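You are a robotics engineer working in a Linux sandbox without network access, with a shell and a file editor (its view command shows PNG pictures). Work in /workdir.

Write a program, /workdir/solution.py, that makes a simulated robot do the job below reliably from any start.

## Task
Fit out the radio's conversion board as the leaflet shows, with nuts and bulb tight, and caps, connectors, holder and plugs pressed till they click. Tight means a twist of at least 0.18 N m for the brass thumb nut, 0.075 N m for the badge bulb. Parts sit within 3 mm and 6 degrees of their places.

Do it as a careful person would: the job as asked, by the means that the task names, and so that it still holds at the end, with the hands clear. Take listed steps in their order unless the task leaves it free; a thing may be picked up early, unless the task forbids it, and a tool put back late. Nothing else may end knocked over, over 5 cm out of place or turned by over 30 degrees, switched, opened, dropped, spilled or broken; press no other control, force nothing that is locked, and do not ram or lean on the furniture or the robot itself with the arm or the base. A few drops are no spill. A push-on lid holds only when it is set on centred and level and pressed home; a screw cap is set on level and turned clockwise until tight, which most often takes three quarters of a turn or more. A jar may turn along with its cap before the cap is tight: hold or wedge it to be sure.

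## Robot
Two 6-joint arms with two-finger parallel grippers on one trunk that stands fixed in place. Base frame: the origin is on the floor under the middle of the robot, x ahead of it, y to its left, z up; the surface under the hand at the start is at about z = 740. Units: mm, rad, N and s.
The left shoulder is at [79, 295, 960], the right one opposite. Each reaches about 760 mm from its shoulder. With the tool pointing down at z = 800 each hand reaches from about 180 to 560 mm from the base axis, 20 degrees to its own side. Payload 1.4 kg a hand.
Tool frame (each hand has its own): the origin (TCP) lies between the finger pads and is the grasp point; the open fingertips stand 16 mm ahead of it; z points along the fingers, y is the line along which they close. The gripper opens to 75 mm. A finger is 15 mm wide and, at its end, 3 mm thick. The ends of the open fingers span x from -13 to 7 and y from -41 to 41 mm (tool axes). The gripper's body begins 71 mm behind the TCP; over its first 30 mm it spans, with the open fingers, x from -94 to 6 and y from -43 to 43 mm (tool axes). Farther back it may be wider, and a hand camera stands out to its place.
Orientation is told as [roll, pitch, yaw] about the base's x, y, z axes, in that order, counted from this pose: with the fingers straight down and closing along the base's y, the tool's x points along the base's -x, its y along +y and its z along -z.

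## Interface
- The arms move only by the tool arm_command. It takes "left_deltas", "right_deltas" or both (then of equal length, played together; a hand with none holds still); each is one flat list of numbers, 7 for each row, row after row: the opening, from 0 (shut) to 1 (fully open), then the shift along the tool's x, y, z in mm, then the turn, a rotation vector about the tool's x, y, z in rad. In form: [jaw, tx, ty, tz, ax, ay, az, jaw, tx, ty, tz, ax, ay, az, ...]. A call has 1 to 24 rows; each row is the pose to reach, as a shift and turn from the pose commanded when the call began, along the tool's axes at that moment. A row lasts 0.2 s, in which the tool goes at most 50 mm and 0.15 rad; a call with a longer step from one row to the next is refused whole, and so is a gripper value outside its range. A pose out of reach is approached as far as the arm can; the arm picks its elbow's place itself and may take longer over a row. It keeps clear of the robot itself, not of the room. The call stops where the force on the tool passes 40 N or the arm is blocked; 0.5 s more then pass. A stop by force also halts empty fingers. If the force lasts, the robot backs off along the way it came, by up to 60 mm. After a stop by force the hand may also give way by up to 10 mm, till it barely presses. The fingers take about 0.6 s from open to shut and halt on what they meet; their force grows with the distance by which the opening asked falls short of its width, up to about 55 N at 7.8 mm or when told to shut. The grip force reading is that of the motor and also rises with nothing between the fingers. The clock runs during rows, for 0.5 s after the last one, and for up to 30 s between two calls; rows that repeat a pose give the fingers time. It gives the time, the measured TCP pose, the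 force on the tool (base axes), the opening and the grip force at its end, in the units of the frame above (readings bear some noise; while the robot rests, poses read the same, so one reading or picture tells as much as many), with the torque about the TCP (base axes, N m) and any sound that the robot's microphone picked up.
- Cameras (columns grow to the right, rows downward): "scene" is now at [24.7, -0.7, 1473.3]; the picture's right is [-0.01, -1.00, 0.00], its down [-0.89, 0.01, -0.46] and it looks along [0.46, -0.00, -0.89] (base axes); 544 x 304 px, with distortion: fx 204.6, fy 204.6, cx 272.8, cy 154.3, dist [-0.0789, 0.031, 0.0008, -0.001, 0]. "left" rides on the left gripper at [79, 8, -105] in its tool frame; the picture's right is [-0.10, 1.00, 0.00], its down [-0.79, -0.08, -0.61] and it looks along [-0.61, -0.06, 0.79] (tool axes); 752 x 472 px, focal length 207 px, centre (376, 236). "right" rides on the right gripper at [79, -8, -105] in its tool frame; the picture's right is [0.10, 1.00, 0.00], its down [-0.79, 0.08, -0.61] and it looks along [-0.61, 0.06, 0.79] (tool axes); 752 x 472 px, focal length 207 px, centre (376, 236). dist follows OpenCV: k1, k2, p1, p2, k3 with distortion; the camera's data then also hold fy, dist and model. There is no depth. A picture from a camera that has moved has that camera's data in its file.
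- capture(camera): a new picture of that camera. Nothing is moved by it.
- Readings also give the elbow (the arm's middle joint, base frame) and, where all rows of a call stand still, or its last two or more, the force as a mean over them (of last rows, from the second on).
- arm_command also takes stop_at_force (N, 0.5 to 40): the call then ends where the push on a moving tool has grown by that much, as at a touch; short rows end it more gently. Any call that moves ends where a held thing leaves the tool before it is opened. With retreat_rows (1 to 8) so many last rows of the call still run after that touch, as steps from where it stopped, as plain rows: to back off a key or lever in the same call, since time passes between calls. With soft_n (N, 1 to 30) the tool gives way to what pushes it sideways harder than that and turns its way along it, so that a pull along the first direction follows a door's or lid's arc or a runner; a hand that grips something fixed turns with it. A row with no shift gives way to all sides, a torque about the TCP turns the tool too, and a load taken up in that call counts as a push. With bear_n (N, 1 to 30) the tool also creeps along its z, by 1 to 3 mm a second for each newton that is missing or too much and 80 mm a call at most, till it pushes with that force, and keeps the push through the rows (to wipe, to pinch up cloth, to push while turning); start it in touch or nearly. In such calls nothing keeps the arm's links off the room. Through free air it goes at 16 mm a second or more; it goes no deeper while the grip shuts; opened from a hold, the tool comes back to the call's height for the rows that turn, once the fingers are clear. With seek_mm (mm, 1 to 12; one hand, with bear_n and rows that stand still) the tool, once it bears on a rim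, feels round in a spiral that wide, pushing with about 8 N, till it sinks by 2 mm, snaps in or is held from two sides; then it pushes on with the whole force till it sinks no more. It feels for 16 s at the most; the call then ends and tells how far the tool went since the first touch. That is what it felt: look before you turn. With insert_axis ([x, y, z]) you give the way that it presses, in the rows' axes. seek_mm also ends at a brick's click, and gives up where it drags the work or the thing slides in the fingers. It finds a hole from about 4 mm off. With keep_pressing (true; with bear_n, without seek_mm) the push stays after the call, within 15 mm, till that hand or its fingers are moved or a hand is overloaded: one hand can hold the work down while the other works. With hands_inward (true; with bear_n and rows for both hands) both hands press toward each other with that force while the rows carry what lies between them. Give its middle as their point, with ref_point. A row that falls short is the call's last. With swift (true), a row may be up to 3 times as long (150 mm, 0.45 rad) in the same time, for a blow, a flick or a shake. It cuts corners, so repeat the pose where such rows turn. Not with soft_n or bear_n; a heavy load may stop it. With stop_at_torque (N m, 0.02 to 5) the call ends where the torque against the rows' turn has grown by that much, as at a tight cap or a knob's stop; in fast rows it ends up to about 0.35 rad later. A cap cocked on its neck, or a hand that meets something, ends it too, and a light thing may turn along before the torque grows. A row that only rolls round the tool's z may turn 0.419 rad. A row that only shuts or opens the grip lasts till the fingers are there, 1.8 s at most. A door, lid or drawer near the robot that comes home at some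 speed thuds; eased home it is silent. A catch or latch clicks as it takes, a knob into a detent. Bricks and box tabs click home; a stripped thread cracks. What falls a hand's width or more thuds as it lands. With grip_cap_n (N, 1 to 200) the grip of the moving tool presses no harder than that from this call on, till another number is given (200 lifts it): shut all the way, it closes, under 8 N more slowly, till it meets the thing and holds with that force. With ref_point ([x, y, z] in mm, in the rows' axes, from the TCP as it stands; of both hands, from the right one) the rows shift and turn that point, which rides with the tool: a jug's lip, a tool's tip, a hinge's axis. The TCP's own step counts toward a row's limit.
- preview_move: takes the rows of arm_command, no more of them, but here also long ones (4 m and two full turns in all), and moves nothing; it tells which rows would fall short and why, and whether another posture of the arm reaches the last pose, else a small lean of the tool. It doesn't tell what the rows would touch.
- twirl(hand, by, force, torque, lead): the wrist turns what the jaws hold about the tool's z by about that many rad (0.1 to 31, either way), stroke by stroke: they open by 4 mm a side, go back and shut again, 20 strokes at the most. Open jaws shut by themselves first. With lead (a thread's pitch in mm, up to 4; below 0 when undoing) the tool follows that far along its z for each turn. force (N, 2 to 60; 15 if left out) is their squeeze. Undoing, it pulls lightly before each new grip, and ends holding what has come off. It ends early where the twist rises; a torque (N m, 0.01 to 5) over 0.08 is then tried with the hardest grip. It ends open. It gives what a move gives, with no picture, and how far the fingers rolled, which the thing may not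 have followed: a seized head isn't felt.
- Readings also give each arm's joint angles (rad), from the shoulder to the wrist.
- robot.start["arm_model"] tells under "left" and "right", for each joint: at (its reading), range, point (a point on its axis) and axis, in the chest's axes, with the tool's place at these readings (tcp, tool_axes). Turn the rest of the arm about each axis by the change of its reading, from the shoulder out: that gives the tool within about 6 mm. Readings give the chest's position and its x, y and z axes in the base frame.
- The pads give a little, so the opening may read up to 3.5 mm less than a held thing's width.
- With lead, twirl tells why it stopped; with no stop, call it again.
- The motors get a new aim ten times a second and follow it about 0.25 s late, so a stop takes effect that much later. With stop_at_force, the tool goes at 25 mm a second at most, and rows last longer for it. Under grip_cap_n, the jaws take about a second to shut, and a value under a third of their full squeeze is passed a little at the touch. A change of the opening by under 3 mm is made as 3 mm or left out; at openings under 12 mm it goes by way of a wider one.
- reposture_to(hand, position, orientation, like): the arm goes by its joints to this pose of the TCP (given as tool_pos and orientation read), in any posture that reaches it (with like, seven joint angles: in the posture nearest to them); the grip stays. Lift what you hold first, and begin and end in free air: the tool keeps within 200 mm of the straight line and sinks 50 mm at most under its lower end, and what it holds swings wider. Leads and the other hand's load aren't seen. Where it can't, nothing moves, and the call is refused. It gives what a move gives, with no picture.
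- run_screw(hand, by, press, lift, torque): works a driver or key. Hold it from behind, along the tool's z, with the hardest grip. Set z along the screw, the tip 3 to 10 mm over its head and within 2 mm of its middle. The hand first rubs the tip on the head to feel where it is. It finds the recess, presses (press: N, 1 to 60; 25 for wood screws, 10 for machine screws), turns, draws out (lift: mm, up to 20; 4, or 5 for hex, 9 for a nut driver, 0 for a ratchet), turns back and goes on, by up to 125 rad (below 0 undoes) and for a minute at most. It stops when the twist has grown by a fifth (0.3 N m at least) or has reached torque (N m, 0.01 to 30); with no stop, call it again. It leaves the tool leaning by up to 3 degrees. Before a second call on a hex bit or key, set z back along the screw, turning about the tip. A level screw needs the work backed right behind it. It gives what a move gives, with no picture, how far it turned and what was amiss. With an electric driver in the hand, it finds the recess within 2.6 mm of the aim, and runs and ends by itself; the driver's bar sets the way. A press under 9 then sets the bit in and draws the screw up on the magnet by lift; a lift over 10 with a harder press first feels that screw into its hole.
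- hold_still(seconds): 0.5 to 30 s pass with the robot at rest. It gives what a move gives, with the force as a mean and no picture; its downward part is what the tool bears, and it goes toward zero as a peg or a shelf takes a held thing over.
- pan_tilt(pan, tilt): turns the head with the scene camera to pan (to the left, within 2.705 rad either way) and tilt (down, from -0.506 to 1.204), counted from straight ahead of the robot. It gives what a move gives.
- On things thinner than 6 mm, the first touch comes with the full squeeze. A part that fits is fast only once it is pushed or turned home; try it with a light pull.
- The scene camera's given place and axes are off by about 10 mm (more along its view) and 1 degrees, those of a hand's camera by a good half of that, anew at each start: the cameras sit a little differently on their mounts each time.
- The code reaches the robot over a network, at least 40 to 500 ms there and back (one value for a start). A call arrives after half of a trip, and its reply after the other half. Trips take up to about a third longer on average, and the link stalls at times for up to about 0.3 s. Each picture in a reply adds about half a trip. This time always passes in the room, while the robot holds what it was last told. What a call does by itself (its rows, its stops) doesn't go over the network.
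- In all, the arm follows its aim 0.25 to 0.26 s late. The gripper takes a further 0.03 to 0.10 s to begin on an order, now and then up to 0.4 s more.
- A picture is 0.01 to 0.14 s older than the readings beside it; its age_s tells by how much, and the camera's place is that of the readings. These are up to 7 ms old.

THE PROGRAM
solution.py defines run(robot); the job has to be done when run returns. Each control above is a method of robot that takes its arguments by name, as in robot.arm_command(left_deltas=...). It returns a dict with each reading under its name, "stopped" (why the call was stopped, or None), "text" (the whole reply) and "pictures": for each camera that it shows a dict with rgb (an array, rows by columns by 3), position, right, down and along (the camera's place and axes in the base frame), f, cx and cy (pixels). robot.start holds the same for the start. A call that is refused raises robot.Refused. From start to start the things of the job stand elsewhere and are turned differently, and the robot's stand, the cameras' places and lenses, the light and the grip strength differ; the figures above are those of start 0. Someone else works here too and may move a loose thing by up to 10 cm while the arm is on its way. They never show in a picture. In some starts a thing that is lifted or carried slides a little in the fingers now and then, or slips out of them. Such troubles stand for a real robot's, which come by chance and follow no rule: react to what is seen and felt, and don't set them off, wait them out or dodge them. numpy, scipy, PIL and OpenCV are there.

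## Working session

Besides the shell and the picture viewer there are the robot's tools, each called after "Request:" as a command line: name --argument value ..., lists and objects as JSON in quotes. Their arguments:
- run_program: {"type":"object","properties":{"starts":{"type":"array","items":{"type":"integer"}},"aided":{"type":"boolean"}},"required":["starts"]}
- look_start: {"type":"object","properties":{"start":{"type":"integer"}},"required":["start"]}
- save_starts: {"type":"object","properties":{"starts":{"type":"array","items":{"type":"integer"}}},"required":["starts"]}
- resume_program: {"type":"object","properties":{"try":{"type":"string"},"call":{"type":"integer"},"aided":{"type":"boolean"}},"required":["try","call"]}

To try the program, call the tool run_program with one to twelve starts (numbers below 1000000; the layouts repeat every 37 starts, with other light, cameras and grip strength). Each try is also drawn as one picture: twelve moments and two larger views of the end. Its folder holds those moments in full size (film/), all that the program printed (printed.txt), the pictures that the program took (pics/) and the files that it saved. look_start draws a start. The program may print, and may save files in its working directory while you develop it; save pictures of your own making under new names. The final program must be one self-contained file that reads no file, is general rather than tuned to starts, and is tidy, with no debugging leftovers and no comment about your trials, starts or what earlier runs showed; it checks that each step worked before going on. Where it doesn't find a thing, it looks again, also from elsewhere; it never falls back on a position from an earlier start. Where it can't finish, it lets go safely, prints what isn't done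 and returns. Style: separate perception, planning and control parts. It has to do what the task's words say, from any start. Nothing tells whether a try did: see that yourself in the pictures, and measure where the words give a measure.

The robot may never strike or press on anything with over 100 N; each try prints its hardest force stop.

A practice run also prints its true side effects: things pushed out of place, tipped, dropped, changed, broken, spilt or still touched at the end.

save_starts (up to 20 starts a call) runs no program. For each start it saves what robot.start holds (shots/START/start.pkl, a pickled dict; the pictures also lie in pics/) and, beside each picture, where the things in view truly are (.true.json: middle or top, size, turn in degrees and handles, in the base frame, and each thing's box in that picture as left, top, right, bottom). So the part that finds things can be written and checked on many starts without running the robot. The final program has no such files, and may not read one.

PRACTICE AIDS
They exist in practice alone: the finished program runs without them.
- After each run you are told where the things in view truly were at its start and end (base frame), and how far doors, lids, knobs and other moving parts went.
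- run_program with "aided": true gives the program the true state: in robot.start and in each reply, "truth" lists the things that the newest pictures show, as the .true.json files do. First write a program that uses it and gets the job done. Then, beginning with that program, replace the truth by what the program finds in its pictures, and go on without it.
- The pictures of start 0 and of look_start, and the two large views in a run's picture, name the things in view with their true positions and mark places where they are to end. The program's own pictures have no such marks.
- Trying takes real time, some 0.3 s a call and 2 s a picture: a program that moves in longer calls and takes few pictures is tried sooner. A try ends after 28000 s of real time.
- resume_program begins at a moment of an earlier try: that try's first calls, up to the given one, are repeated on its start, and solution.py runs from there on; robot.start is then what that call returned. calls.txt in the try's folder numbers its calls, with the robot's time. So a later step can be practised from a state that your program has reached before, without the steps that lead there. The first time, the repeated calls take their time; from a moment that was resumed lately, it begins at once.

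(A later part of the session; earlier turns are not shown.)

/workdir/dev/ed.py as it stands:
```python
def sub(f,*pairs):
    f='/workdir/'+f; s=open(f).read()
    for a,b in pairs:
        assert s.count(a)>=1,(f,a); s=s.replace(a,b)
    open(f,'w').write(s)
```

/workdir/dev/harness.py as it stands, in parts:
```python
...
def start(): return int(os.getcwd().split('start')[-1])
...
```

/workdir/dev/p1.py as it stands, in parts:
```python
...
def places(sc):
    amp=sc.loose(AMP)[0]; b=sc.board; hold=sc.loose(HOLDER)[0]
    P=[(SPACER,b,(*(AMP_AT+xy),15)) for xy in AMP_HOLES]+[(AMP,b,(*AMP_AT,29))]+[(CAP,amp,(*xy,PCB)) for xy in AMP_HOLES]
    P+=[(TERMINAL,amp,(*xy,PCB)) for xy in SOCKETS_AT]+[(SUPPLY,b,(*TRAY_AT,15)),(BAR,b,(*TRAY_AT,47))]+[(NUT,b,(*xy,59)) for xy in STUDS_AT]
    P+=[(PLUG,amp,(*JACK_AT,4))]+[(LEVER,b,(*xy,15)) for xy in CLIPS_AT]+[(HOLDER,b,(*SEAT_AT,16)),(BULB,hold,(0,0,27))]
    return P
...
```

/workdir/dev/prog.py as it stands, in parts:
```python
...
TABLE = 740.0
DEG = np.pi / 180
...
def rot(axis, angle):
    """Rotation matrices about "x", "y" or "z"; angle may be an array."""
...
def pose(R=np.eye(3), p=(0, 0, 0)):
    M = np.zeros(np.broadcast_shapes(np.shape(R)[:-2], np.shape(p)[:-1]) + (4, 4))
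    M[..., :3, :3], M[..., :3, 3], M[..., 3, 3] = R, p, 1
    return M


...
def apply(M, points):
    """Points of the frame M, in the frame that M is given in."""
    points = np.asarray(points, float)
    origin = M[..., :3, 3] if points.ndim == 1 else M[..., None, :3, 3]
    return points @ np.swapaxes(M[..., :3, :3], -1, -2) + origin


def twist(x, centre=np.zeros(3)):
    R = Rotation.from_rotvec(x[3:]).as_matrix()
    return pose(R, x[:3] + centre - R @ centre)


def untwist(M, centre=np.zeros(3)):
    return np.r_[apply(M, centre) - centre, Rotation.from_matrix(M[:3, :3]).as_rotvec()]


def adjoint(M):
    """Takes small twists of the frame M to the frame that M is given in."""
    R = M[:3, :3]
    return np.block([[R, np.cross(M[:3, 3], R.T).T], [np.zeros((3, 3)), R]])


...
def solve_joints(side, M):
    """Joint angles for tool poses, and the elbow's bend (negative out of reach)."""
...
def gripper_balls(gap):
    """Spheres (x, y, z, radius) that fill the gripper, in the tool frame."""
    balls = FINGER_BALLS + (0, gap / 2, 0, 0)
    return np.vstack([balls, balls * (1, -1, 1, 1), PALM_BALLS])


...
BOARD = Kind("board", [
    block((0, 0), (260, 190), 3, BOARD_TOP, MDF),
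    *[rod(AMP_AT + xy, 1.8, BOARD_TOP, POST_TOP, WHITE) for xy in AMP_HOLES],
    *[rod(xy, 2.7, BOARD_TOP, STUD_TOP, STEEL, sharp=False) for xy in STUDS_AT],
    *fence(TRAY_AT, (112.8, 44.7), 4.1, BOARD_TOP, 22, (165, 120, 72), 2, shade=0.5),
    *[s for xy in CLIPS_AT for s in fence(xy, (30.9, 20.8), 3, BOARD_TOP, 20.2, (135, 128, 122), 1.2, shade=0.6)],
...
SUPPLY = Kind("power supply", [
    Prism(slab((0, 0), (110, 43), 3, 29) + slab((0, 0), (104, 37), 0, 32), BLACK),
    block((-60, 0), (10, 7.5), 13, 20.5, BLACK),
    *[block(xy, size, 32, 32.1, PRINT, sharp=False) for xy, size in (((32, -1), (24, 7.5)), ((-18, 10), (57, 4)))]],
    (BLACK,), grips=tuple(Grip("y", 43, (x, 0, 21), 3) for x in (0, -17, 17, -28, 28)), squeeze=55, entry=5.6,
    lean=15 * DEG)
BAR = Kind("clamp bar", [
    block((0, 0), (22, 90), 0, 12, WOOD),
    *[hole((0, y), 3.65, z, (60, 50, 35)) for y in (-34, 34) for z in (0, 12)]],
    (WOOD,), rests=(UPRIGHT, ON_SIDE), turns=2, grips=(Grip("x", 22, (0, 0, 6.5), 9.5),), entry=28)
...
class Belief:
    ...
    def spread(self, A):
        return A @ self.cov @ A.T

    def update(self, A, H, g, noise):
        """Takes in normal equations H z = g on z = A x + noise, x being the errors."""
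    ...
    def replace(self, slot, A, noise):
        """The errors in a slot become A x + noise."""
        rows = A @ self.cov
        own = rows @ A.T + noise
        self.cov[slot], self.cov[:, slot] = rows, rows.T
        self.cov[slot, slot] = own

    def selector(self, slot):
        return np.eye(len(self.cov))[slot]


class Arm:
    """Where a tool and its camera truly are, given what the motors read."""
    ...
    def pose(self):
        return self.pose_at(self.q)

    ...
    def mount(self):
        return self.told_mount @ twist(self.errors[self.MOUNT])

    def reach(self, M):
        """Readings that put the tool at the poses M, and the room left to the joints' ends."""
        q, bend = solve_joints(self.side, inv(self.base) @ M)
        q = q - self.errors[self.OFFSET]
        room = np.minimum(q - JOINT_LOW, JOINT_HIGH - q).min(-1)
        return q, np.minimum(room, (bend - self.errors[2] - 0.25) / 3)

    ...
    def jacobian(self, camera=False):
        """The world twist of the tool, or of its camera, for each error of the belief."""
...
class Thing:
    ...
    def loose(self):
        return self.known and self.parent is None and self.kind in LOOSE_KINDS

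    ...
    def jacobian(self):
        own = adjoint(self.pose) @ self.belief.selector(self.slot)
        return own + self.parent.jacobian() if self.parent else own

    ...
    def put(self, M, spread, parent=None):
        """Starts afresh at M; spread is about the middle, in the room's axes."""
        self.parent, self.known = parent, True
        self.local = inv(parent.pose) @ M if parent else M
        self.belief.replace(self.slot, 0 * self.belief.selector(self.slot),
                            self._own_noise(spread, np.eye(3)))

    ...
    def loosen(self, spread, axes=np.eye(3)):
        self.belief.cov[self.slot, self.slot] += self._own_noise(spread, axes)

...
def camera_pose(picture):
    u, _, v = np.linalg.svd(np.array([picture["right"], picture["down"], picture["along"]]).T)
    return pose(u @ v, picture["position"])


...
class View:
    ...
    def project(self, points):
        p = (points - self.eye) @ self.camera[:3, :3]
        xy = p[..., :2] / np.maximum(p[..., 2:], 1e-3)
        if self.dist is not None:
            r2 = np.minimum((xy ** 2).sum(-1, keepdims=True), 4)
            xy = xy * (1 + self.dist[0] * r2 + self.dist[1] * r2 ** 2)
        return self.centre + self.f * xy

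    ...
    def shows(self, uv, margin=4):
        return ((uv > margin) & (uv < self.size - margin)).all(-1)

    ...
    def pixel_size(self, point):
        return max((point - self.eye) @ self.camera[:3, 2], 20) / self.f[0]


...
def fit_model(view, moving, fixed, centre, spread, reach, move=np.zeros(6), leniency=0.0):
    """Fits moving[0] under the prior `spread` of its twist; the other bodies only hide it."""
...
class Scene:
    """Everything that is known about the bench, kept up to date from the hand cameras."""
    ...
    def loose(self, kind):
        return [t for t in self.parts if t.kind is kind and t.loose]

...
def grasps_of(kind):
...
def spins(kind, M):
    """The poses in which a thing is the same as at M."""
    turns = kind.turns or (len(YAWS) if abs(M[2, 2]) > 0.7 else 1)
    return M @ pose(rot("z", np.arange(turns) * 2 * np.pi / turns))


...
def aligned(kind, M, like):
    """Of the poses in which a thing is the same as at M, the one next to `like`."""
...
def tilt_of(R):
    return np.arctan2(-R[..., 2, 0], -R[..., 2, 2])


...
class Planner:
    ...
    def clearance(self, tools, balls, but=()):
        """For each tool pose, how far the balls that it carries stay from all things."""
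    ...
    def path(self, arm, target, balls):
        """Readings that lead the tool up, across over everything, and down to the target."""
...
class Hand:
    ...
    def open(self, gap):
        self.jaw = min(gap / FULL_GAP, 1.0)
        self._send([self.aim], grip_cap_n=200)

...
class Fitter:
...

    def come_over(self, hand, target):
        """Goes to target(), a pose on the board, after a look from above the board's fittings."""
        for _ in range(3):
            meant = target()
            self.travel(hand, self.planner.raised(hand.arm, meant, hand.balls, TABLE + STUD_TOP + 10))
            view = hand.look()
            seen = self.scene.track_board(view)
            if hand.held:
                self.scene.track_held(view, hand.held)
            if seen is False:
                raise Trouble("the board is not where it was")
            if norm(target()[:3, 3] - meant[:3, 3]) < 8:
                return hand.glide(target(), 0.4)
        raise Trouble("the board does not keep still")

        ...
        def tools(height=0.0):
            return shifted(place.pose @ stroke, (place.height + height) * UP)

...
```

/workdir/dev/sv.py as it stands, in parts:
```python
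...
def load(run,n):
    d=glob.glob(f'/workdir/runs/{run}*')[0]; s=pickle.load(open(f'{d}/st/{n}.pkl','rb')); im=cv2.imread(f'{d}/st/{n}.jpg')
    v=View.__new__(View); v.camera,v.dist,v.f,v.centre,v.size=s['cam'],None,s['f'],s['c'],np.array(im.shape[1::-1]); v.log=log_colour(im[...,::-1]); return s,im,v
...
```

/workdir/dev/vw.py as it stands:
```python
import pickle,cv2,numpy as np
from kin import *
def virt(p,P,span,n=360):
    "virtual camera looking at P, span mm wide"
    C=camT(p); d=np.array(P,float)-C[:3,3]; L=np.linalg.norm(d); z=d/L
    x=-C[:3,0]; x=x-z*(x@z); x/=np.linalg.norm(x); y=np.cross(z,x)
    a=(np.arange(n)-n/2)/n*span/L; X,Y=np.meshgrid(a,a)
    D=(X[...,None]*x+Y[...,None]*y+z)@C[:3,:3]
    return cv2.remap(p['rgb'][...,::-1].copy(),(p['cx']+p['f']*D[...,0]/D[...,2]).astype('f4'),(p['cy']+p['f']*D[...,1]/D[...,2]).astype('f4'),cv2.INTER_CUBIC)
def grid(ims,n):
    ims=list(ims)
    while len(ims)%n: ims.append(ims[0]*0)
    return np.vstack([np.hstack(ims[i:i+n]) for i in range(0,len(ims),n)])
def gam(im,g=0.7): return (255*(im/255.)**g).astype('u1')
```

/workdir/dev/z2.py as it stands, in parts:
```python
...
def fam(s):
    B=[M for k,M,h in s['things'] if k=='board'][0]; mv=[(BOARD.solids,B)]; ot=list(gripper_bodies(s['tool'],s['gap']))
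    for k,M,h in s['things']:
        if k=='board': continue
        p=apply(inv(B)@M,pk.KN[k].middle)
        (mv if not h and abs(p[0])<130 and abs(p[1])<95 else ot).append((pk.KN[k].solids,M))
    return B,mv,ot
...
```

```bash
cd /workdir && ls runs | tail -8; for d in runs/030*; do echo == $d; cat $d/sum.txt | cut -c1-260; done; cat dev/z2.py dev/z3.py dev/sw.py | head -80
```

```text
028_start74
029_start74
030_start0
030_start1
030_start2
030_start3
030_start4
030_start5
== runs/030_start0
find_board 0
explore 4
missing ['thumb nut']
gather 30 H [33: the terminal block is not where it was] H [37: the terminal block is not where it was] H l
fit 0 spacer 56
fit 1 spacer 79 ~
fit 2 spacer 110 ~ m m
fit 3 spacer 148 ~
fit 4 amplifier 174 ~
fit 5 cap 203 l ~
fit 6 cap 248 l
fit 7 cap 295
fit 8 cap 327 m [364: move stopped: stopped in row 4 (right hand): the arm was blocked (hand] l
fit 9 terminal block 398 [415: move stopped: stopped in row 14 (left hand): the held thing left the t] l l
fit 10 terminal block 492 l
fit 11 power supply 541
fit 12 clamp bar 561
fit 13 thumb nut 584
run_down 13 thumb nut 605 4.50
fit 14 thumb nut 667
tighten 14 thumb nut 689 6.25
tighten 13 thumb nut 781 6.06
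tighten 14 thumb nut 814 6.25
fit 15 plug 829 [831: the plug is not where it was] s m m m ~ m
fit 16 lever connector 917 m
fit 17 lever connector 959 ~ poke1
fit 18 lamp holder 1005
fit 19 bulb 1031 m m m m
tighten 19 bulb 1083 2.62
cpu 100 calls 1128 left []
== runs/030_start1
find_board 0
explore 4
missing ['thumb nut']
gather 31
fit 0 spacer 31 ~
fit 1 spacer 56
fit 2 spacer 81
fit 3 spacer 101 ~ m m m ~ m m m
fit 4 amplifier 158
fit 5 cap 180 l
fit 6 cap 228
fit 7 cap 255 l l ~
fit 8 cap 326 H [339: the fingers do not get down round the cap] H l ~ [397: move stopped: stopped in row 4 (right hand): the arm was blocked; the ] l ~ [438: move stopped: stopped in row 4 (right hand): the arm was blocked; the ] [470: no cap is to be found] 
FAILED 8
fit 9 terminal block 615 H l l
fit 10 terminal block 687 H l l
fit 11 power supply 763 l m m m m m
fit 12 clamp bar 833 [835: the place of the clamp bar is out of reach] [839: the place of the clamp bar is out of reach] [843: the place of the clamp bar is out of reach] [847: the place of the clamp bar is out of reach] [851: the place of the clamp bar is out
FAILED 12
fit 15 plug 865 l l s l
fit 16 lever connector 941 m m m m m m m m [1082: the lever connector does not go in] l m m m m m m m m [1231: the lever connector does not go in] l
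fit 17 lever connector 1266 l m m m m m
fit 18 lamp holder 1381 l
fit 19 bulb 1426 l ~
tighten 19 bulb 1472 2.25
cpu 178 calls 1526 left [8, 12, 13, 14]
== runs/030_start2
find_board 0
explore 4
missing []
gather 29 H l
fit 0 spacer 46
fit 1 spacer 70
fit 2 spacer 93 ~
fit 3 spacer 114
fit 4 amplifier 136 l ~
fit 5 cap 176 poke1
fit 6 cap 224 l
fit 7 cap 266 poke1
fit 8 cap 310 ~ m m m m
fit 9 terminal block 367 l l
fit 10 terminal block 429 l
fit 11 power supply 476 H l m m m m m m m m [569: the power supply does not go in] l
fit 12 clamp bar 599 [601: the place of the clamp bar is out of reach] [605: the place of the clamp bar is out of reach] [609: the place of the clamp bar is out of reach] [613: the place of the clamp bar is out of reach] [617: the place of the clamp bar is out
FAILED 12
fit 15 plug 631
fit 16 lever connector 656
fit 17 lever connector 682
fit 18 lamp holder 707 l
fit 19 bulb 751 l
tighten 19 bulb 792 2.50
cpu 85 calls 841 left [12, 13, 14]
== runs/030_start3
find_board 0
explore 4
missing []
gather 31 H l
fit 0 spacer 51
fit 1 spacer 75
fit 2 spacer 97
fit 3 spacer 118 ~ m
fit 4 amplifier 146 m m m m m m m m [214: the amplifier does not go in] l m m m m m m m m [284: the amplifier does not go in] l m m m m m m m m [357: the amplifier does not go in] l m m m m m m m m [433: the amplifier does not go in] ~ l m m m m m m m
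fit 5 cap 517 ~ m m m m m m m m [597: the cap does not go in] l ~ m m m m m m m m [669: the cap does not go in] l ~ m m m m m m m m [737: the cap does not go in] l ~ m m m m m m m m [813: the cap does not go in] l ~ [836: the board is not where it was] l ~ m m
FAILED 5
fit 6 cap 1091 ~ l ~ m m m m m
fit 7 cap 1163 l m m m m m m m m [1244: the cap does not go in] l
fit 8 cap 1277 [1286: the fingers do not get down round the cap] l [1317: the fingers do not get down round the cap] [1329: the fingers do not get down round the cap] [1341: the fingers do not get down round the cap] l poke1
fit 9 terminal block 1411 l [1440: the fingers do not get down round the terminal block] l ~ [1474: the terminal block cannot be set in as it is held] l l ~ [1517: the terminal block cannot be set in as it is held] l ~ [1540: the terminal block cannot be set i
FAILED 9
fit 10 terminal block 1662
fit 11 power supply 1687 H l
fit 12 clamp bar 1730
fit 13 thumb nut 1752 m
run_down 13 thumb nut 1781 4.50
fit 14 thumb nut 1842
tighten 14 thumb nut 1865 6.23
tighten 13 thumb nut 1960 6.08
tighten 14 thumb nut 1992 6.23
fit 15 plug 2006 [2009: the plug is not where it was] s [2041: the plug is not where it was] [2075: no plug is to be found] [2109: no plug is to be found] s [2132: there is no room for the plug] [2136: there is no room for the plug] [2140: there is no room for
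FAILED 15
fit 16 lever connector 2146
fit 17 lever connector 2173
fit 18 lamp holder 2197 l
fit 19 bulb 2243 l
tighten 19 bulb 2287 2.62
cpu 192 calls 2331 left [5, 9, 15]
== runs/030_start4
find_board 0
explore 4
missing ['amplifier']
gather 29 H l
fit 0 spacer 49
fit 1 spacer 73 ~
fit 2 spacer 100
fit 3 spacer 123
fit 4 amplifier 147 s l l m m
fit 5 cap 222
fit 6 cap 251 l
fit 7 cap 296 l [326: the cap is not where it was] ~ ~ [370: the cap is not in its place] l ~
fit 8 cap 417 s l
fit 9 terminal block 463 l l
fit 10 terminal block 525 l
fit 11 power supply 580 H l s m m m m [642: the power supply cannot be set in as it is held] l
fit 12 clamp bar 678
fit 13 thumb nut 702 m
run_down 13 thumb nut 733 4.25
fit 14 thumb nut 828
tighten 14 thumb nut 852 6.40
tighten 13 thumb nut 949 6.06
tighten 14 thumb nut 995 6.48
fit 15 plug 1009 [1011: the plug is not where it was] m
fit 16 lever connector 1055 [1058: the lever connector is not where it was]
fit 17 lever connector 1086
fit 18 lamp holder 1114
fit 19 bulb 1146 l ~
tighten 19 bulb 1190 2.25
cpu 100 calls 1241 left []
== runs/030_start5
find_board 0
explore 4
missing []
gather 30
fit 0 spacer 30 ~
fit 1 spacer 52
fit 2 spacer 77
fit 3 spacer 100
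fit 4 amplifier 121 [132: move stopped: stopped in row 4 (right hand): the held thing left the t] s
fit 5 cap 159 ~ [180: the cap cannot be set in as it is held] l l [218: the cap is not where it was] ~ [252: move stopped: stopped in row 4 (right hand): the arm was blocked (hand] l
fit 6 cap 290 [300: the fingers do not get down round the cap] H l l
fit 7 cap 370
fit 8 cap 401
fit 9 terminal block 432 [441: the fingers do not get down round the terminal block] l
fit 10 terminal block 487 l l
fit 11 power supply 547 H l s m m m m m m m m [625: the power supply does not go in] l [663: no power supply is to be found] [693: no power supply is to be found] [723: no power supply is to be found] s [734: the power supply is not where it was] s [744: the p
FAILED 11
fit 16 lever connector 774 poke0 poke1
fit 17 lever connector 834
fit 18 lamp holder 863 H l
fit 19 bulb 906
tighten 19 bulb 928 2.50
cpu 181 calls 971 left [11, 12, 13, 14, 15]
"""z2.py RUN from to: narrow and wide board fits"""
from sv import *
import os
np.set_printoptions(precision=1,suppress=True,linewidth=200)
def fam(s):
    B=[M for k,M,h in s['things'] if k=='board'][0]; mv=[(BOARD.solids,B)]; ot=list(gripper_bodies(s['tool'],s['gap']))
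    for k,M,h in s['things']:
        if k=='board': continue
        p=apply(inv(B)@M,pk.KN[k].middle)
        (mv if not h and abs(p[0])<130 and abs(p[1])<95 else ot).append((pk.KN[k].solids,M))
    return B,mv,ot
def fit(v,s,sd,reach,ang=0.4,move=np.zeros(6)):
    B,mv,ot=fam(s); c=apply(s['tool'],(0,0,20))
    return fit_model(v,mv,ot,c,np.diag(np.square([sd,sd,sd*.7,ang*DEG,ang*DEG,ang*DEG])),reach,move,0.8)
if __name__=='__main__':
  run=sys.argv[1]
  for n in range(int(sys.argv[2]),int(sys.argv[3])):
    if not os.path.exists(f'/workdir/runs/{run}/st/{n}.pkl'): continue
    s,im,v=load(run,n); B=fam(s)[0]; p=apply(inv(B),s['tool'][:3,3])
    if abs(p[0])>130 or abs(p[1])>100: continue
    o=[fit(v,s,*a) for a in((0.8,3.5),(2.5,8),(4,14,1))]
    print(n,*[f'| {f.count} {f.share:.2f} {f.move*[1,1,1,57,57,57]}' if f else '|' for f in o])
"""z3.py RUN n [dz]: clearance of the gripper to each thing"""
from sv import *
np.set_printoptions(precision=1,suppress=True,linewidth=200)
s,im,v=load(sys.argv[1],sys.argv[2]); T=shifted(s['tool'],float((sys.argv+[0])[3])*UP); b=gripper_balls(s['gap']); P=apply(T,b[:,:3])
print('tool',T[:3,3],'lowest',lowest(T,b))
for k,M,h in s['things']:
    K=pk.KN[k]; d=distance_to(K)(apply(inv(M),P))-b[:,3]
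    if d.min()<40: print(k,apply(M,K.middle),M[2,:3],'clear',d.min().round(1),'ball',b[d.argmin()])
print([k for k,M,h in s['things']])
"""sw.py RUN:n:span ... : plain + overlay panels"""
from sv import *
ps=[]
for a in sys.argv[1:]:
    r,n,span=a.split(':'); p=panel(r,n,float(span),440); ps.append(p)
cv2.imwrite('/workdir/v/a.png',grid(ps,3))
```

```bash
cd /workdir && cat dev/pk.py dev/sv.py; cat > dev/q1.py <<'E'
import sys; sys.path.insert(0,'/workdir/dev')
import pk
from prog import *
np.set_printoptions(precision=2,suppress=True,linewidth=200)
D=np.array([1,1,1,1/DEG,1/DEG,1/DEG])
for f in ('030_start1/ck833.pkl','030_start2/ck599.pkl','030_start0/ck561.pkl'):
    j=pk.load('/workdir/runs/'+f,None)
    p=j.places[11]; print(f,untwist(inv(aligned(SUPPLY,p.pose,p.part.pose))@p.part.pose)*D)
    b=j.places[12]; g=grasps_of(BAR); tools=(spins(BAR,b.pose)[:,None]@g.tool).reshape(-1,4,4); tools=tools[(abs(tools[:,2,1])<.3)&(abs(tilt_of(tools))<60*DEG)]
    bar=j.scene.loose(BAR)
    c=j.planner.clearance(tools,gripper_balls(22),bar); r=np.max([a.reach(tools)[1] for a in j.planner.arms],0)
    print(len(tools),np.sort(c)[::-1][:12],c[r>0.03].max(), len(bar))
E
cd dev && python3 q1.py; grep -h -i "power supply" /workdir/runs/030_start[012]/*.txt | grep -v -E "^ *(fit|LEG|TROUBLE|STEP|[0-9])" | head -20; ls /workdir/runs/030_start1
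```

```text
import pickle,prog
KN={v.name:v for v in vars(prog).values() if isinstance(v,prog.Kind)}
class P(pickle.Pickler):
    def persistent_id(s,o): return o.name if isinstance(o,prog.Kind) else '#robot' if getattr(type(o),'IS_ROBOT',0) else None
def save(o,f):
    with open(f,'wb') as h: P(h).dump(o)
def load(f,robot=None):
    class U(pickle.Unpickler):
        def persistent_load(s,n): return robot if n=='#robot' else KN[n]
    return U(open(f,'rb')).load()
"""sv.py RUN n n n ... [span] : crops round the TCP, plain and with the believed edges"""
import sys,pickle,glob
from prog import *
from vw import grid,gam
import pk
def load(run,n):
    d=glob.glob(f'/workdir/runs/{run}*')[0]; s=pickle.load(open(f'{d}/st/{n}.pkl','rb')); im=cv2.imread(f'{d}/st/{n}.jpg')
    v=View.__new__(View); v.camera,v.dist,v.f,v.centre,v.size=s['cam'],None,s['f'],s['c'],np.array(im.shape[1::-1]); v.log=log_colour(im[...,::-1]); return s,im,v
def panel(run,n,span=44,size=330,at=None,dots=True):
    s,im,v=load(run,n); bodies=[(pk.KN[k].solids,M) for k,M,h in s['things']]; g=gripper_bodies(s['tool'],s['gap'])
    c=v.project(apply(s['tool'],(0,0,12)) if at is None else at); z=size/(2*span)
    A=np.array([[-z,0,size/2+z*(c[0]-.5)],[0,-z,size/2+z*(c[1]-.5)]]); a=gam(cv2.warpAffine(im,A,(size,size),flags=cv2.INTER_CUBIC),.7); b=a.copy(); al=bodies+g
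    for i in range(len(al)):
        e=Edges.__new__(Edges); e.view=v; P,_=e._visible_points([al[i]]+al[:i]+al[i+1:])
        if len(P):
            for p in (v.project(P)-.5)@A[:,:2].T+A[:,2]: cv2.circle(b,tuple(np.round(p*16).astype(int).tolist()),18,(0,255,255) if i>=len(bodies) else (0,0,255) if s['things'][i][2] else (0,255,0),-1,cv2.LINE_AA,4)
    cv2.putText(a,str(n),(4,16),0,.55,(255,255,255),1); return np.vstack([a,b]) if dots else a
if __name__=='__main__':
    a=sys.argv[2:]; span=[float(x[1:]) for x in a if x[0]=='s'] or [44]; ns=[x for x in a if x.isdigit()]
    cv2.imwrite('/workdir/v/a.png',grid([panel(sys.argv[1],n,span[0],dots='p' not in a) for n in ns],4))
030_start1/ck833.pkl [ 0.86  0.1   0.73 -0.63  0.32 -0.5 ]
288 [3.62 3.62 3.62 3.62 3.34 3.34 3.34 3.34 3.25 3.25 3.24 3.24] 0.9557791728528828 1
030_start2/ck599.pkl [-0.5   0.82  1.74 -0.14 -2.72 -0.69]
288 [2.05 2.05 2.05 2.05 1.7  1.7  1.7  1.7  1.68 1.68 1.68 1.68] 1.3125675263254357 1
030_start0/ck561.pkl [ 0.51  0.77  0.01 -0.03 -0.39  0.19]
288 [4.38 4.38 4.38 4.38 4.01 4.01 4.01 4.01 4.01 4.01 4.01 4.01] 3.640922726947678 1
calls.txt
ck101.pkl
ck1266.pkl
ck1381.pkl
ck1426.pkl
ck1472.pkl
ck1525.pkl
ck158.pkl
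ck180.pkl
ck228.pkl
ck255.pkl
ck31.pkl
ck326.pkl
ck4.pkl
ck56.pkl
ck615.pkl
ck687.pkl
ck763.pkl
ck81.pkl
ck833.pkl
ck865.pkl
ck941.pkl
film
film.png
log.txt
pics
printed.txt
solution.py
st
sum.txt
```

```bash
cd /workdir && ls shots/0 shots/0/pics 2>/dev/null | head; python3 - <<'E'
import json,glob
f=glob.glob('/workdir/shots/0/pics/*scene*.true.json')[0]; t=json.load(open(f))
t=t if isinstance(t,list) else t.get('things',t)
for x in t[:30]: print(str(x)[:230])
E
ls runs/030_start0/pics | head -5; cat runs/030_start0/pics/$(ls runs/030_start0/pics | grep json | sed -n 8p); du -sh runs; df -h /workdir | tail -1; sed -n 300,312p runs/030_start0/log.txt | cut -c1-220
```

```text
shots/0:
pics
start.pkl

shots/0/pics:
000_left.json
000_left.png
000_left.true.json
000_right.json
000_right.png
{'name': 'conversion board', 'centre': [476.0, 76.0, 778.0], 'size': [260.0, 190.0, 75.0], 'yaw': -93.0, 'tilt': 0, 'foot_top_z': [740.0, 815.0], 'box': [215, 113, 282, 163]}
{'name': 'red amplifier module', 'centre': [549.0, -167.0, 751.0], 'size': [110.0, 76.0, 23.0], 'yaw': 16.0, 'tilt': 0, 'foot_top_z': [740.0, 763.0], 'box': [295, 117, 319, 140]}
{'name': 'white spacer', 'centre': [516.0, -88.0, 747.0], 'size': [12.0, 12.0, 14.0], 'yaw': 147.0, 'tilt': 0, 'foot_top_z': [740.0, 754.0]}
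{'name': 'white spacer', 'centre': [610.0, 142.0, 747.0], 'size': [12.0, 12.0, 14.0], 'yaw': 158.0, 'tilt': 0, 'foot_top_z': [740.0, 754.0]}
{'name': 'white spacer', 'centre': [439.0, -207.0, 747.0], 'size': [12.0, 12.0, 14.0], 'yaw': -79.0, 'tilt': 0, 'foot_top_z': [740.0, 754.0]}
{'name': 'black power supply', 'centre': [541.0, 311.0, 756.0], 'size': [120.0, 43.0, 32.0], 'yaw': 31.0, 'tilt': 0, 'foot_top_z': [740.0, 772.0], 'box': [195, 121, 200, 137]}
{'name': 'wooden clamp bar', 'centre': [300.0, 186.0, 746.0], 'size': [22.0, 90.0, 12.0], 'yaw': -160.0, 'tilt': 0, 'foot_top_z': [740.0, 752.0], 'box': [207, 174, 232, 187]}
{'name': 'black post cap', 'centre': [442.0, -302.0, 746.0], 'size': [12.0, 12.0, 15.0], 'yaw': -131.0, 'tilt': 90, 'foot_top_z': [740.0, 752.0]}
{'name': 'black post cap', 'centre': [299.0, -71.0, 746.0], 'size': [12.0, 12.0, 15.0], 'yaw': 76.0, 'tilt': 90, 'foot_top_z': [740.0, 752.0]}
{'name': 'black post cap', 'centre': [486.0, -254.0, 746.0], 'size': [12.0, 12.0, 15.0], 'yaw': -111.0, 'tilt': 90, 'foot_top_z': [740.0, 752.0]}
{'name': 'black post cap', 'centre': [341.0, -92.0, 746.0], 'size': [12.0, 12.0, 15.0], 'yaw': -155.0, 'tilt': 90, 'foot_top_z': [740.0, 752.0]}
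{'name': 'green terminal block', 'centre': [288.0, -139.0, 746.0], 'size': [17.0, 13.0, 22.0], 'yaw': 174.0, 'tilt': 90, 'foot_top_z': [740.0, 753.0], 'box': [302, 181, 308, 187]}
{'name': 'green terminal block', 'centre': [610.0, -39.0, 746.0], 'size': [17.0, 13.0, 22.0], 'yaw': -128.0, 'tilt': 90, 'foot_top_z': [740.0, 753.0], 'box': [274, 113, 280, 119]}
{'name': 'brass thumb nut', 'centre': [308.0, 108.0, 747.0], 'size': [26.0, 26.0, 15.0], 'yaw': 12.0, 'tilt': 0, 'foot_top_z': [740.0, 755.0], 'box': [236, 175, 244, 182]}
{'name': 'brass thumb nut', 'centre': [414.0, 281.0, 747.0], 'size': [26.0, 26.0, 15.0], 'yaw': -105.0, 'tilt': 0, 'foot_top_z': [740.0, 755.0], 'box': [195, 150, 203, 157]}
{'name': 'green lever connector', 'centre': [386.0, 399.0, 747.0], 'size': [30.0, 20.0, 14.0], 'yaw': 0.0, 'tilt': 0, 'foot_top_z': [740.0, 754.0], 'box': [165, 156, 172, 164]}
000_left.json
000_left.png
000_right.json
000_right.png
000_scene.json
{"position": [395.9, 351.8, 1003.3], "right": [0.9745, 0.2143, -0.0668], "down": [0.2242, -0.9156, 0.3339], "along": [0.0103, -0.3404, -0.9402], "f": 207.4, "cx": 376.0, "cy": 236.0, "age_s": 0.029}3.4G	runs
/dev/vda        252G  5.3G   76G   7% /
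      fit board 689 0.71 3 [ 0.3  0.8  1.1  0.2 -0.1  0.1]
      fit spacer 41 0.74 1 [ 1.1  1.   0.2 -0.   0.1 -0. ]
   RESTS [ 0.26 -0.42  0.97  0.01  0.02  0.  ]
CHECKPOINT 148
STEP fit 3 spacer
  LEG spacer [ 439. -206.  747.] right yaw -90 tilt -15 -> yaw 162 tilt -15 final lean -0.00 width 12 
149 245s r travel<pick<fetch 12 [461.4 -36.2 827.5] F [ 5.5  3.2 -1.2] M [-0.01 -0.09  0.02] gap 26.3 0.1
150 248s r travel<pick<fetch 12 [ 440.7 -211.4  791.5] F [-0.1  0.1  1.8] M [-0.01  0.03  0.05] gap 26.3 0.1
151 capture {'camera': 'right'} pick<fetch<fit
      fit spacer 46 0.88 0 [ 0.1  0.6  2.2 -0.4  0.2  0.2]
152 250s r glide<pick<fetch 3 [ 440.1 -212.1  776.4] F [-0.8  1.1  1.6] M [0.02 0.02 0.03] gap 26.3 0.1
153 251s r glide<pick<fetch 3 [ 440.7 -214.6  760.2] F [-3.6  0.   1.9] M [-0.01  0.05  0.03] gap 26.3 0.1
154 capture {'camera': 'right'} pick<fetch<fit
```

```bash
cd /workdir && ls runs/030_start0/pics | grep json | wc -l; ls runs/030_start0/pics | grep json | sed -n 1,12p | tr '\n' ' '; ls runs/030_start0/st | grep -c pkl; grep -c "capture" runs/030_start0/log.txt; ls runs/030_start0/pics | grep json | tail -2; grep capture runs/030_start0/log.txt | head -5; cat runs/030_start0/pics/000_left.json
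```

```text
267
000_left.json 000_right.json 000_scene.json 005_scene.json 007_left.json 010_left.json 012_left.json 015_left.json 017_left.json 020_left.json 026_right.json 028_right.json 263
264
993_left.json
995_left.json
4 capture {'camera': 'scene'} do<<module><_run_code
6 capture {'camera': 'left'} observe<explore<do
8 capture {'camera': 'left'} observe<explore<do
10 capture {'camera': 'left'} observe<explore<do
12 capture {'camera': 'left'} observe<explore<do
{"position": [242.5, 238.5, 1074.7], "right": [0.1007, 0.9949, 0.005], "down": [0.7855, -0.0826, 0.6132], "along": [0.6106, -0.0579, -0.7898], "f": 207.4, "cx": 376.0, "cy": 236.0, "age_s": 0.024}
```

```bash
cd /workdir/dev && cat > q2.py <<'E'
"""collect camera-in-board measurements"""
from z2 import *
import json,re
for run in sys.argv[1:]:
    d='/workdir/runs/'+run; out=[]; moves={'l':0,'r':0}; F={'l':np.zeros(3),'r':np.zeros(3)}
    for line in open(d+'/log.txt'):
        m=re.match(r'(\d+) \d+s ([lr]) .* F \[([^]]*)\]',line)
        if m: moves[m[2]]+=1; F[m[2]]=np.array(m[3].split(),float); continue
        m=re.match(r"(\d+) capture \{'camera': '(left|right)'\} (\S+)",line)
        if not m: continue
        n,h=int(m[1]),m[2]; f=f'{d}/pics/{n+1:03d}_{h}.json'
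        if not os.path.exists(f) or n>1100: continue
        s,im,v=load(run,n); B,mv,ot=fam(s); c=apply(B,BOARD.middle); r=dict(n=n,arm=h,told=camera_pose(json.load(open(f))),moves=moves[h[0]],F=F[h[0]],who=m[3],held=[k for k,M,hh in s['things'] if hh],B=B); moves[h[0]]=0
        if v.shows(v.project(c),-100/v.pixel_size(c)):
            fs=[fit_model(v,mv,ot,c,np.diag(np.square([sd,sd,sd,a*DEG,a*DEG,a*DEG])),re_,np.zeros(6),0.8) for sd,a,re_ in((1.5,.6,3.5),(3,1,8),(5,1.5,14))]
            fs=[f for f in fs if f and f.count>150]
            if fs:
                f=max(fs,key=lambda f:f.share); r['shares']=[f.share for f in fs]
                if f.share>.58:
                    mvv=np.linalg.solve(f.H+1e-4*np.diag([1,1,1,1e4,1e4,1e4]),f.g); Bm=twist(mvv,c)@B
                    r.update(T=inv(Bm)@v.camera,H=f.H,share=f.share,pixel=v.pixel_size(c),sight=c-v.eye)
        out.append(r)
    pickle.dump(out,open(f'/workdir/dev/m_{run}.pkl','wb')); print(run,len(out),sum('T' in r for r in out))
E
export OMP_NUM_THREADS=1 OPENBLAS_NUM_THREADS=1; time (python3 q2.py 030_start0 030_start1 030_start2 & python3 q2.py 030_start3 030_start4 030_start5; wait)
```

```text
030_start0 50 36
030_start1 57 37
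030_start2 40 31
030_start3 48 36
030_start4 47 27
030_start5 67 43
real	0m36.395s
user	1m6.445s
sys	0m2.780s
```

```bash
cd /workdir/dev && python3 - <<'E'
from ed import sub
sub('dev/q2.py',("out=[]; moves","out=[]; js=iter(sorted([f for f in glob.glob(d+'/pics/*.json') if 'scene' not in f and '/000_' not in f],key=lambda f:int(f.split('/')[-1].split('_')[0]))); moves"),
("f=f'{d}/pics/{n+1:03d}_{h}.json'","f=next(js); assert h in f"))
E
export OMP_NUM_THREADS=1 OPENBLAS_NUM_THREADS=1; time (python3 q2.py 030_start0 030_start1 030_start2 & python3 q2.py 030_start3 030_start4 030_start5; wait)
```

```text
030_start0 262 196
030_start1 313 200
030_start2 227 132
030_start3 243 198
030_start4 265 183
030_start5 285 198
real	3m5.364s
user	5m34.901s
sys	0m12.217s
```

```bash
cd /workdir/dev && cat > q3.py <<'E'
"""replay the arm filter with other hyper-parameters"""
import pickle,sys,numpy as np
import prog
from prog import *
from scipy.optimize import minimize
np.set_printoptions(precision=2,suppress=True,linewidth=200)
DATA=[pickle.load(open(f'm_030_start{i}.pkl','rb')) for i in range(6)]
ST=[pickle.load(open(f'/workdir/shots/{i}/start.pkl','rb')) for i in range(6)]
P0=dict(l0=.1,l1=.08,l2=.1,lw=.15,jxy=.45,jz=.3,keep=.03,fade=.8,load=1e-3,loadxy=1e-3,pic=.15,ang=.3,board=.15)
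def replay(P,i,out=None):
    Arm.PASSING=np.r_[np.array([P['l0'],P['l1'],P['l2']]+[P['lw']]*3)*DEG,P['jxy'],P['jxy'],P['jz']]; Arm.SPREAD[20:]=Arm.PASSING
    sc=Scene(ST[i]); b=sc.board; bel=sc.belief; L=[]
    b.put(DATA[i][0]['B'],[15,15,.05,1e-4,1e-4,2.5*DEG])
    for r in DATA[i]:
        arm=sc.arms[r['arm']]; q=solve_joints(arm.side,r['told']@inv(arm.told_mount))[0]
        if r['moves']:
            keep=np.r_[[(1-P['keep'])**r['moves']*np.exp(-norm((q-arm.q)*(2,2,2,1,1,1))/P['fade'])]*6,0,0,0]
            ps=slice(arm.slot.start+20,arm.slot.stop); f=max(r['F'][2]-5,0)
            bel.replace(ps,keep[:,None]*bel.selector(ps),np.diag((1-keep**2)*arm.PASSING**2+np.r_[[0]*6,P['loadxy']*f,P['loadxy']*f,P['load']*f]**2))
            arm.errors[20:]*=keep; arm.slack=np.clip(arm.slack-(q[0]-arm.q[0]),-arm.BACKLASH,arm.BACKLASH)
        arm.q=q
        if 'T' not in r: continue
        c=b.middle; Bm=arm.pose@arm.mount@inv(r['T']); z=untwist(Bm@inv(b.pose),c)
        if norm(z[:2])>18: b.put(pose(rot('z',np.arctan2(Bm[1,0],Bm[0,0])),(*Bm[:2,3],TABLE)),[20,20,.05,1e-4,1e-4,5*DEG]); c=b.middle; z=untwist(Bm@inv(b.pose),c)
        b.loosen([P['board'],P['board'],0,0,0,P['board']/170])
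        A=adjoint(pose(p=-c))@(b.jacobian()-arm.jacobian(camera=True)); ang=P['ang']*r['pixel']/BOARD.radius
        N=np.diag([(P['pic']*r['pixel'])**2]*3+[ang**2]*3); N[:3,:3]+=np.outer(r['sight'],r['sight'])*ang**2
        S=bel.spread(A)+N+inv(r['H']); m=z@np.linalg.solve(S,z); nu=6
        L.append(.5*np.linalg.slogdet(S*np.outer(*[np.r_[1,1,1,200,200,200]]*2))[1]+(nu+6)/2*np.log(1+m/nu))
        tcp=apply(arm.pose,(0,0,20)); e=apply(twist(z,c),tcp)-tcp
        if out is not None: out.append((i,r['n'],m,e,r))
        bel.update(A,r['H'],r['H']@z,N)
    return np.array(L)
def score(P): return np.concatenate([replay(P,i) for i in range(6)]).mean()
def report(P):
    out=[]; [replay(P,i,out) for i in range(6)]
    for name,sel in dict(first=lambda r:r['who'].startswith('come_over'),sight=lambda r:r['who'].startswith('_sight') and r['F'][2]<7,contact=lambda r:r['who'].startswith('_sight') and r['F'][2]>=7,pick=lambda r:r['who'].startswith('pick'),screw=lambda r:r['who'].startswith('screw')).items():
        o=[x for x in out if sel(x[4]) and x[1]>40]; e=np.array([x[3] for x in o]); print(name,len(o),'m',np.percentile([x[2] for x in o],[50,90]),'|e|50',np.median(abs(e),0),'90',np.percentile(abs(e),90,0),'mean',e.mean(0))
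if __name__=='__main__':
    import time; t=time.time(); P=dict(P0); best=score(P); print(best,time.time()-t); report(P)
    P.update(load=.08,loadxy=.05); best=score(P); print(best)
    for step in (1.7,1.7,1.3):
        for k in P:
            for f in (step,1/step):
                s=score({**P,k:P[k]*f})
                if s<best-1e-3: best,P[k]=s,P[k]*f; break
        print(best,{k:round(v,3) for k,v in P.items()},flush=True)
    report(P)
E
export OMP_NUM_THREADS=1 OPENBLAS_NUM_THREADS=1; time timeout 560 python3 q3.py
```

```text
2.3213569463383874 1.2860321998596191
first 124 m [ 5.78 16.94] |e|50 [0.99 0.77 0.71] 90 [2.96 2.23 1.56] mean [ 0.37 -0.27  0.32]
sight 368 m [2.25 9.77] |e|50 [0.36 0.45 0.33] 90 [1.12 1.33 0.86] mean [-0.15  0.07 -0.08]
contact 35 m [ 4.56 74.65] |e|50 [0.63 0.77 1.02] 90 [2.9  2.17 2.49] mean [ 0.1  -0.06 -1.15]
pick 232 m [ 4.29 13.21] |e|50 [0.58 0.68 0.72] 90 [2.05 1.98 1.71] mean [ 0.04 -0.01 -0.01]
screw 30 m [4.49 9.63] |e|50 [0.64 0.45 0.56] 90 [1.86 1.71 1.09] mean [ 0.1  -0.42  0.06]
2.323426734083155
1.8363390455242004 {'l0': 0.1, 'l1': 0.047, 'l2': 0.059, 'lw': 0.088, 'jxy': 0.265, 'jz': 0.3, 'keep': 0.018, 'fade': 1.36, 'load': 0.136, 'loadxy': 0.029, 'pic': 0.088, 'ang': 0.176, 'board': 0.15}
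1.6810586065606081 {'l0': 0.17, 'l1': 0.08, 'l2': 0.035, 'lw': 0.088, 'jxy': 0.156, 'jz': 0.3, 'keep': 0.01, 'fade': 1.36, 'load': 0.136, 'loadxy': 0.017, 'pic': 0.052, 'ang': 0.104, 'board': 0.15}
1.65481404042221 {'l0': 0.17, 'l1': 0.08, 'l2': 0.045, 'lw': 0.088, 'jxy': 0.12, 'jz': 0.3, 'keep': 0.01, 'fade': 1.768, 'load': 0.136, 'loadxy': 0.013, 'pic': 0.052, 'ang': 0.08, 'board': 0.15}
first 124 m [11.26 51.97] |e|50 [1.04 0.92 0.6 ] 90 [3.08 2.49 1.59] mean [ 0.29 -0.34  0.35]
sight 368 m [ 5.47 19.31] |e|50 [0.34 0.39 0.33] 90 [1.03 1.51 0.84] mean [-0.15  0.1  -0.13]
contact 35 m [ 7.35 96.27] |e|50 [0.38 0.48 1.92] 90 [2.01 1.56 3.18] mean [-0.02 -0.05 -1.91]
pick 232 m [ 8.79 27.11] |e|50 [0.56 0.75 0.72] 90 [2.12 2.24 1.66] mean [ 0.12  0.01 -0.05]
screw 30 m [ 7.46 28.15] |e|50 [0.38 0.46 0.54] 90 [2.01 1.61 1.35] mean [-0.08 -0.35  0.06]
real	1m39.705s
user	1m39.567s
sys	0m0.040s
```

```bash
cd /workdir && for i in 0 1 2 3 4 5; do awk -v r=$i '/^[0-9]+ /{n=$1; who=$5} /LEG/{leg=$0; sub(/.*\] (left|right)/,"",leg); sub(/final.*/,"",leg); sub(/\[.*/,"",leg)} /^      fit/{p=c; c=$0} /SLID/{ sub(/ *fit /,"",p); sub(/ *fit [a-z ]*/,"",c); print r":"n,substr(who,1,6),p,"=>",c,leg}' runs/030_start$i/log.txt; done | sed -E 's/ +/ /g; s/\[ /[/g; s/yaw -?[0-9]+ //g; s/\[[^]]*\] =>/=>/' | awk '!(/^3:/ && ++k>14)' | cut -c1-150
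```

```text
0:93 pick<f spacer 37 0.88 12 => 37 0.91 1 [-0.5 1.5 0.3 -0.2 0.4 -0. ] tilt -20 -> tilt -20 
0:126 _sight spacer 30 0.21 0 => 30 0.60 0 [0.8 1.5 -3.4 -0.6 0.5 -0. ] tilt 30 -> tilt 30 
0:163 come_o spacer 37 0.26 1 => 30 0.72 1 [2.2 -0.8 0.9 0.4 -0.1 -0. ] tilt -15 -> tilt -15 
0:189 come_o amplifier 591 0.50 130 => 592 0.61 3 [1.3 -0. -4.5 -0.1 0.4 0.2] tilt -25 -> tilt -25 
0:236 _sight cap 58 0.39 1 => 58 0.71 1 [-1.4 -1.9 -2.7 0.2 0.8 -0. ] tilt -10 -> tilt -10 
0:905 _sight plug 59 0.45 1 => 60 0.69 7 [-0.3 3.4 3.8 11.5 -0.3 0. ] tilt 40 -> tilt -50 
0:974 _sight lever connector 228 0.65 2 => 238 0.85 2 [-0.2 -0. -0.4 0.1 -5.2 0.3] tilt 35 -> tilt 35 
1:45 come_o spacer 33 0.27 0 => 30 0.63 0 [-2.1 1.4 -0.3 -0.5 -1.1 -0. ] tilt 35 -> tilt 35 
1:111 pick<f spacer 33 0.52 3 => 31 0.82 5 [-1.2 -3.8 -7.1 -7.6 4.6 0. ] tilt -20 -> tilt -20 
1:133 _sight spacer 34 0.49 1 => 37 0.77 1 [-0.7 0.8 4.4 2.8 -0.2 -0. ] tilt -20 -> tilt -20 
1:313 _sight cap 40 0.56 1 => 32 0.78 0 [0.4 0.4 0.4 -1.9 2.1 -0. ] tilt -40 -> tilt 50 
1:383 come_o cap 38 0.62 1 => 37 0.94 4 [-0.4 -0.6 0.1 -7.4 7.2 0.1] tilt -40 -> tilt 50 
1:423 come_o cap 39 0.68 1 => 30 0.93 1 [0.1 0. 0.4 -2.2 2.7 -0. ] tilt -40 -> tilt 50 
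1:1456 pick<f bulb 66 0.78 11 => 64 0.81 4 [-0.3 -2.8 -1.7 0.4 0. 0.1] tilt -40 -> tilt 50 
2:107 _sight spacer 31 0.38 3 => 32 0.86 1 [-0.7 -1.1 -1. 2.2 -0.9 0. ] tilt 40 -> tilt 40 
2:169 _sight amplifier 864 0.73 20 => 863 0.73 2 [2.1 0.1 3. 0.1 -0.5 -0. ] tilt 40 -> tilt 40 
2:323 pick<f cap 55 0.66 1 => 54 0.90 1 [3.7 -1.4 -1.1 1.9 4.3 0.3] tilt 45 -> tilt -45 
3:129 come_o spacer 29 0.37 0 => 31 0.78 2 [-0.7 -0.3 0.8 -3.8 6.6 -0.1] tilt 40 -> tilt 40 
3:436 lay<re amplifier 568 0.60 9 => 568 0.60 2 [0.7 -0.2 0.3 -0.2 0. 0.1] tilt 50 -> tilt 50 
3:535 _sight cap 48 0.52 1 => 44 0.79 4 [1.1 6.3 -22.1 -6.7 0. -0. ] tilt 40 -> tilt -50 
3:617 come_o cap 45 0.57 1 => 56 0.88 6 [1.2 6.5 -21.9 -9.2 -0.2 0. ] tilt 40 -> tilt -50 
3:693 come_o cap 49 0.36 1 => 54 0.83 5 [1.2 4.8 -15.4 -8.2 -0.1 -0.2] tilt 40 -> tilt -50 
3:761 come_o cap 46 0.64 1 => 54 0.89 5 [1.1 5.7 -18.6 -8.7 0.1 -0.1] tilt 40 -> tilt -50 
3:834 pick<f cap 43 0.92 18 => 42 0.97 6 [-0.9 -2.6 -6.7 -0.5 0.1 0.1] tilt -30 -> tilt 60 
3:860 come_o cap 46 0.54 1 => 57 0.79 6 [1.5 6.7 -21.1 -8.8 -0.4 -0.1] tilt 40 -> tilt -50 
3:906 lay<re cap 55 0.60 3 => 45 0.80 1 [-3.8 6.4 -1.1 -4.7 -2.3 -0.1] tilt 40 -> tilt -50 
3:927 come_o cap 43 0.54 1 => 52 0.78 6 [1.1 8.5 -22. -10.1 -0.3 0. ] tilt 35 -> tilt -55 
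3:1015 come_o cap 44 0.49 1 => 53 0.76 6 [1.2 8.6 -22. -10.1 -0. -0.1] tilt 35 -> tilt -55 
3:1100 pick<f cap 51 0.60 2 => 56 0.93 4 [18.5 -9.5 -5.7 3.9 6.4 0.2] tilt 40 -> tilt -40 
3:1122 _sight cap 52 0.47 0 => 47 0.78 3 [-1.6 -0.5 -21.3 0.5 0.3 -0. ] tilt -35 -> tilt -35 
3:1470 pick<f terminal block 64 0.56 1 => 74 0.77 10 [-0.8 -3.9 2.6 -14. 3.3 -0.5] tilt 30 -> tilt 31 
4:85 pick<f spacer 49 0.24 2 => 38 0.90 2 [-1. -3.1 3.5 0. -0.8 -0. ] tilt -20 -> tilt -20 
4:342 pick<f cap 45 0.86 16 => 47 0.87 1 [-0.3 -1.5 -0.5 -0.5 -0.3 0. ] tilt -15 -> tilt -15 
4:362 _sight cap 43 0.55 0 => 36 0.87 3 [-2.3 -4.5 -12.6 -7.2 1.8 0. ] tilt -15 -> tilt -15 
4:399 pick<f cap 48 0.88 16 => 48 0.88 0 [0.1 -0.2 -2.9 0.1 -0. 0. ] tilt 0 -> tilt -0 
4:1187 _sight bulb 77 0.55 0 => 86 0.79 1 [-0. 1. -0.3 3.1 0.1 -0. ] tilt 50 -> tilt -40 
5:39 pick<f spacer 37 0.91 11 => 37 1.00 1 [0.3 1.8 1.8 -1. 1. 0. ] tilt -20 -> tilt -20 
5:178 come_o cap 39 0.65 0 => 43 0.97 4 [-1.3 -3.2 0.2 -8.7 4.6 0.2] tilt -40 -> tilt 50 
5:240 _sight cap 25 0.66 0 => 19 1.00 1 [2.3 5.1 0.1 -3.5 2.4 -0. ] tilt -40 -> tilt 50 
```

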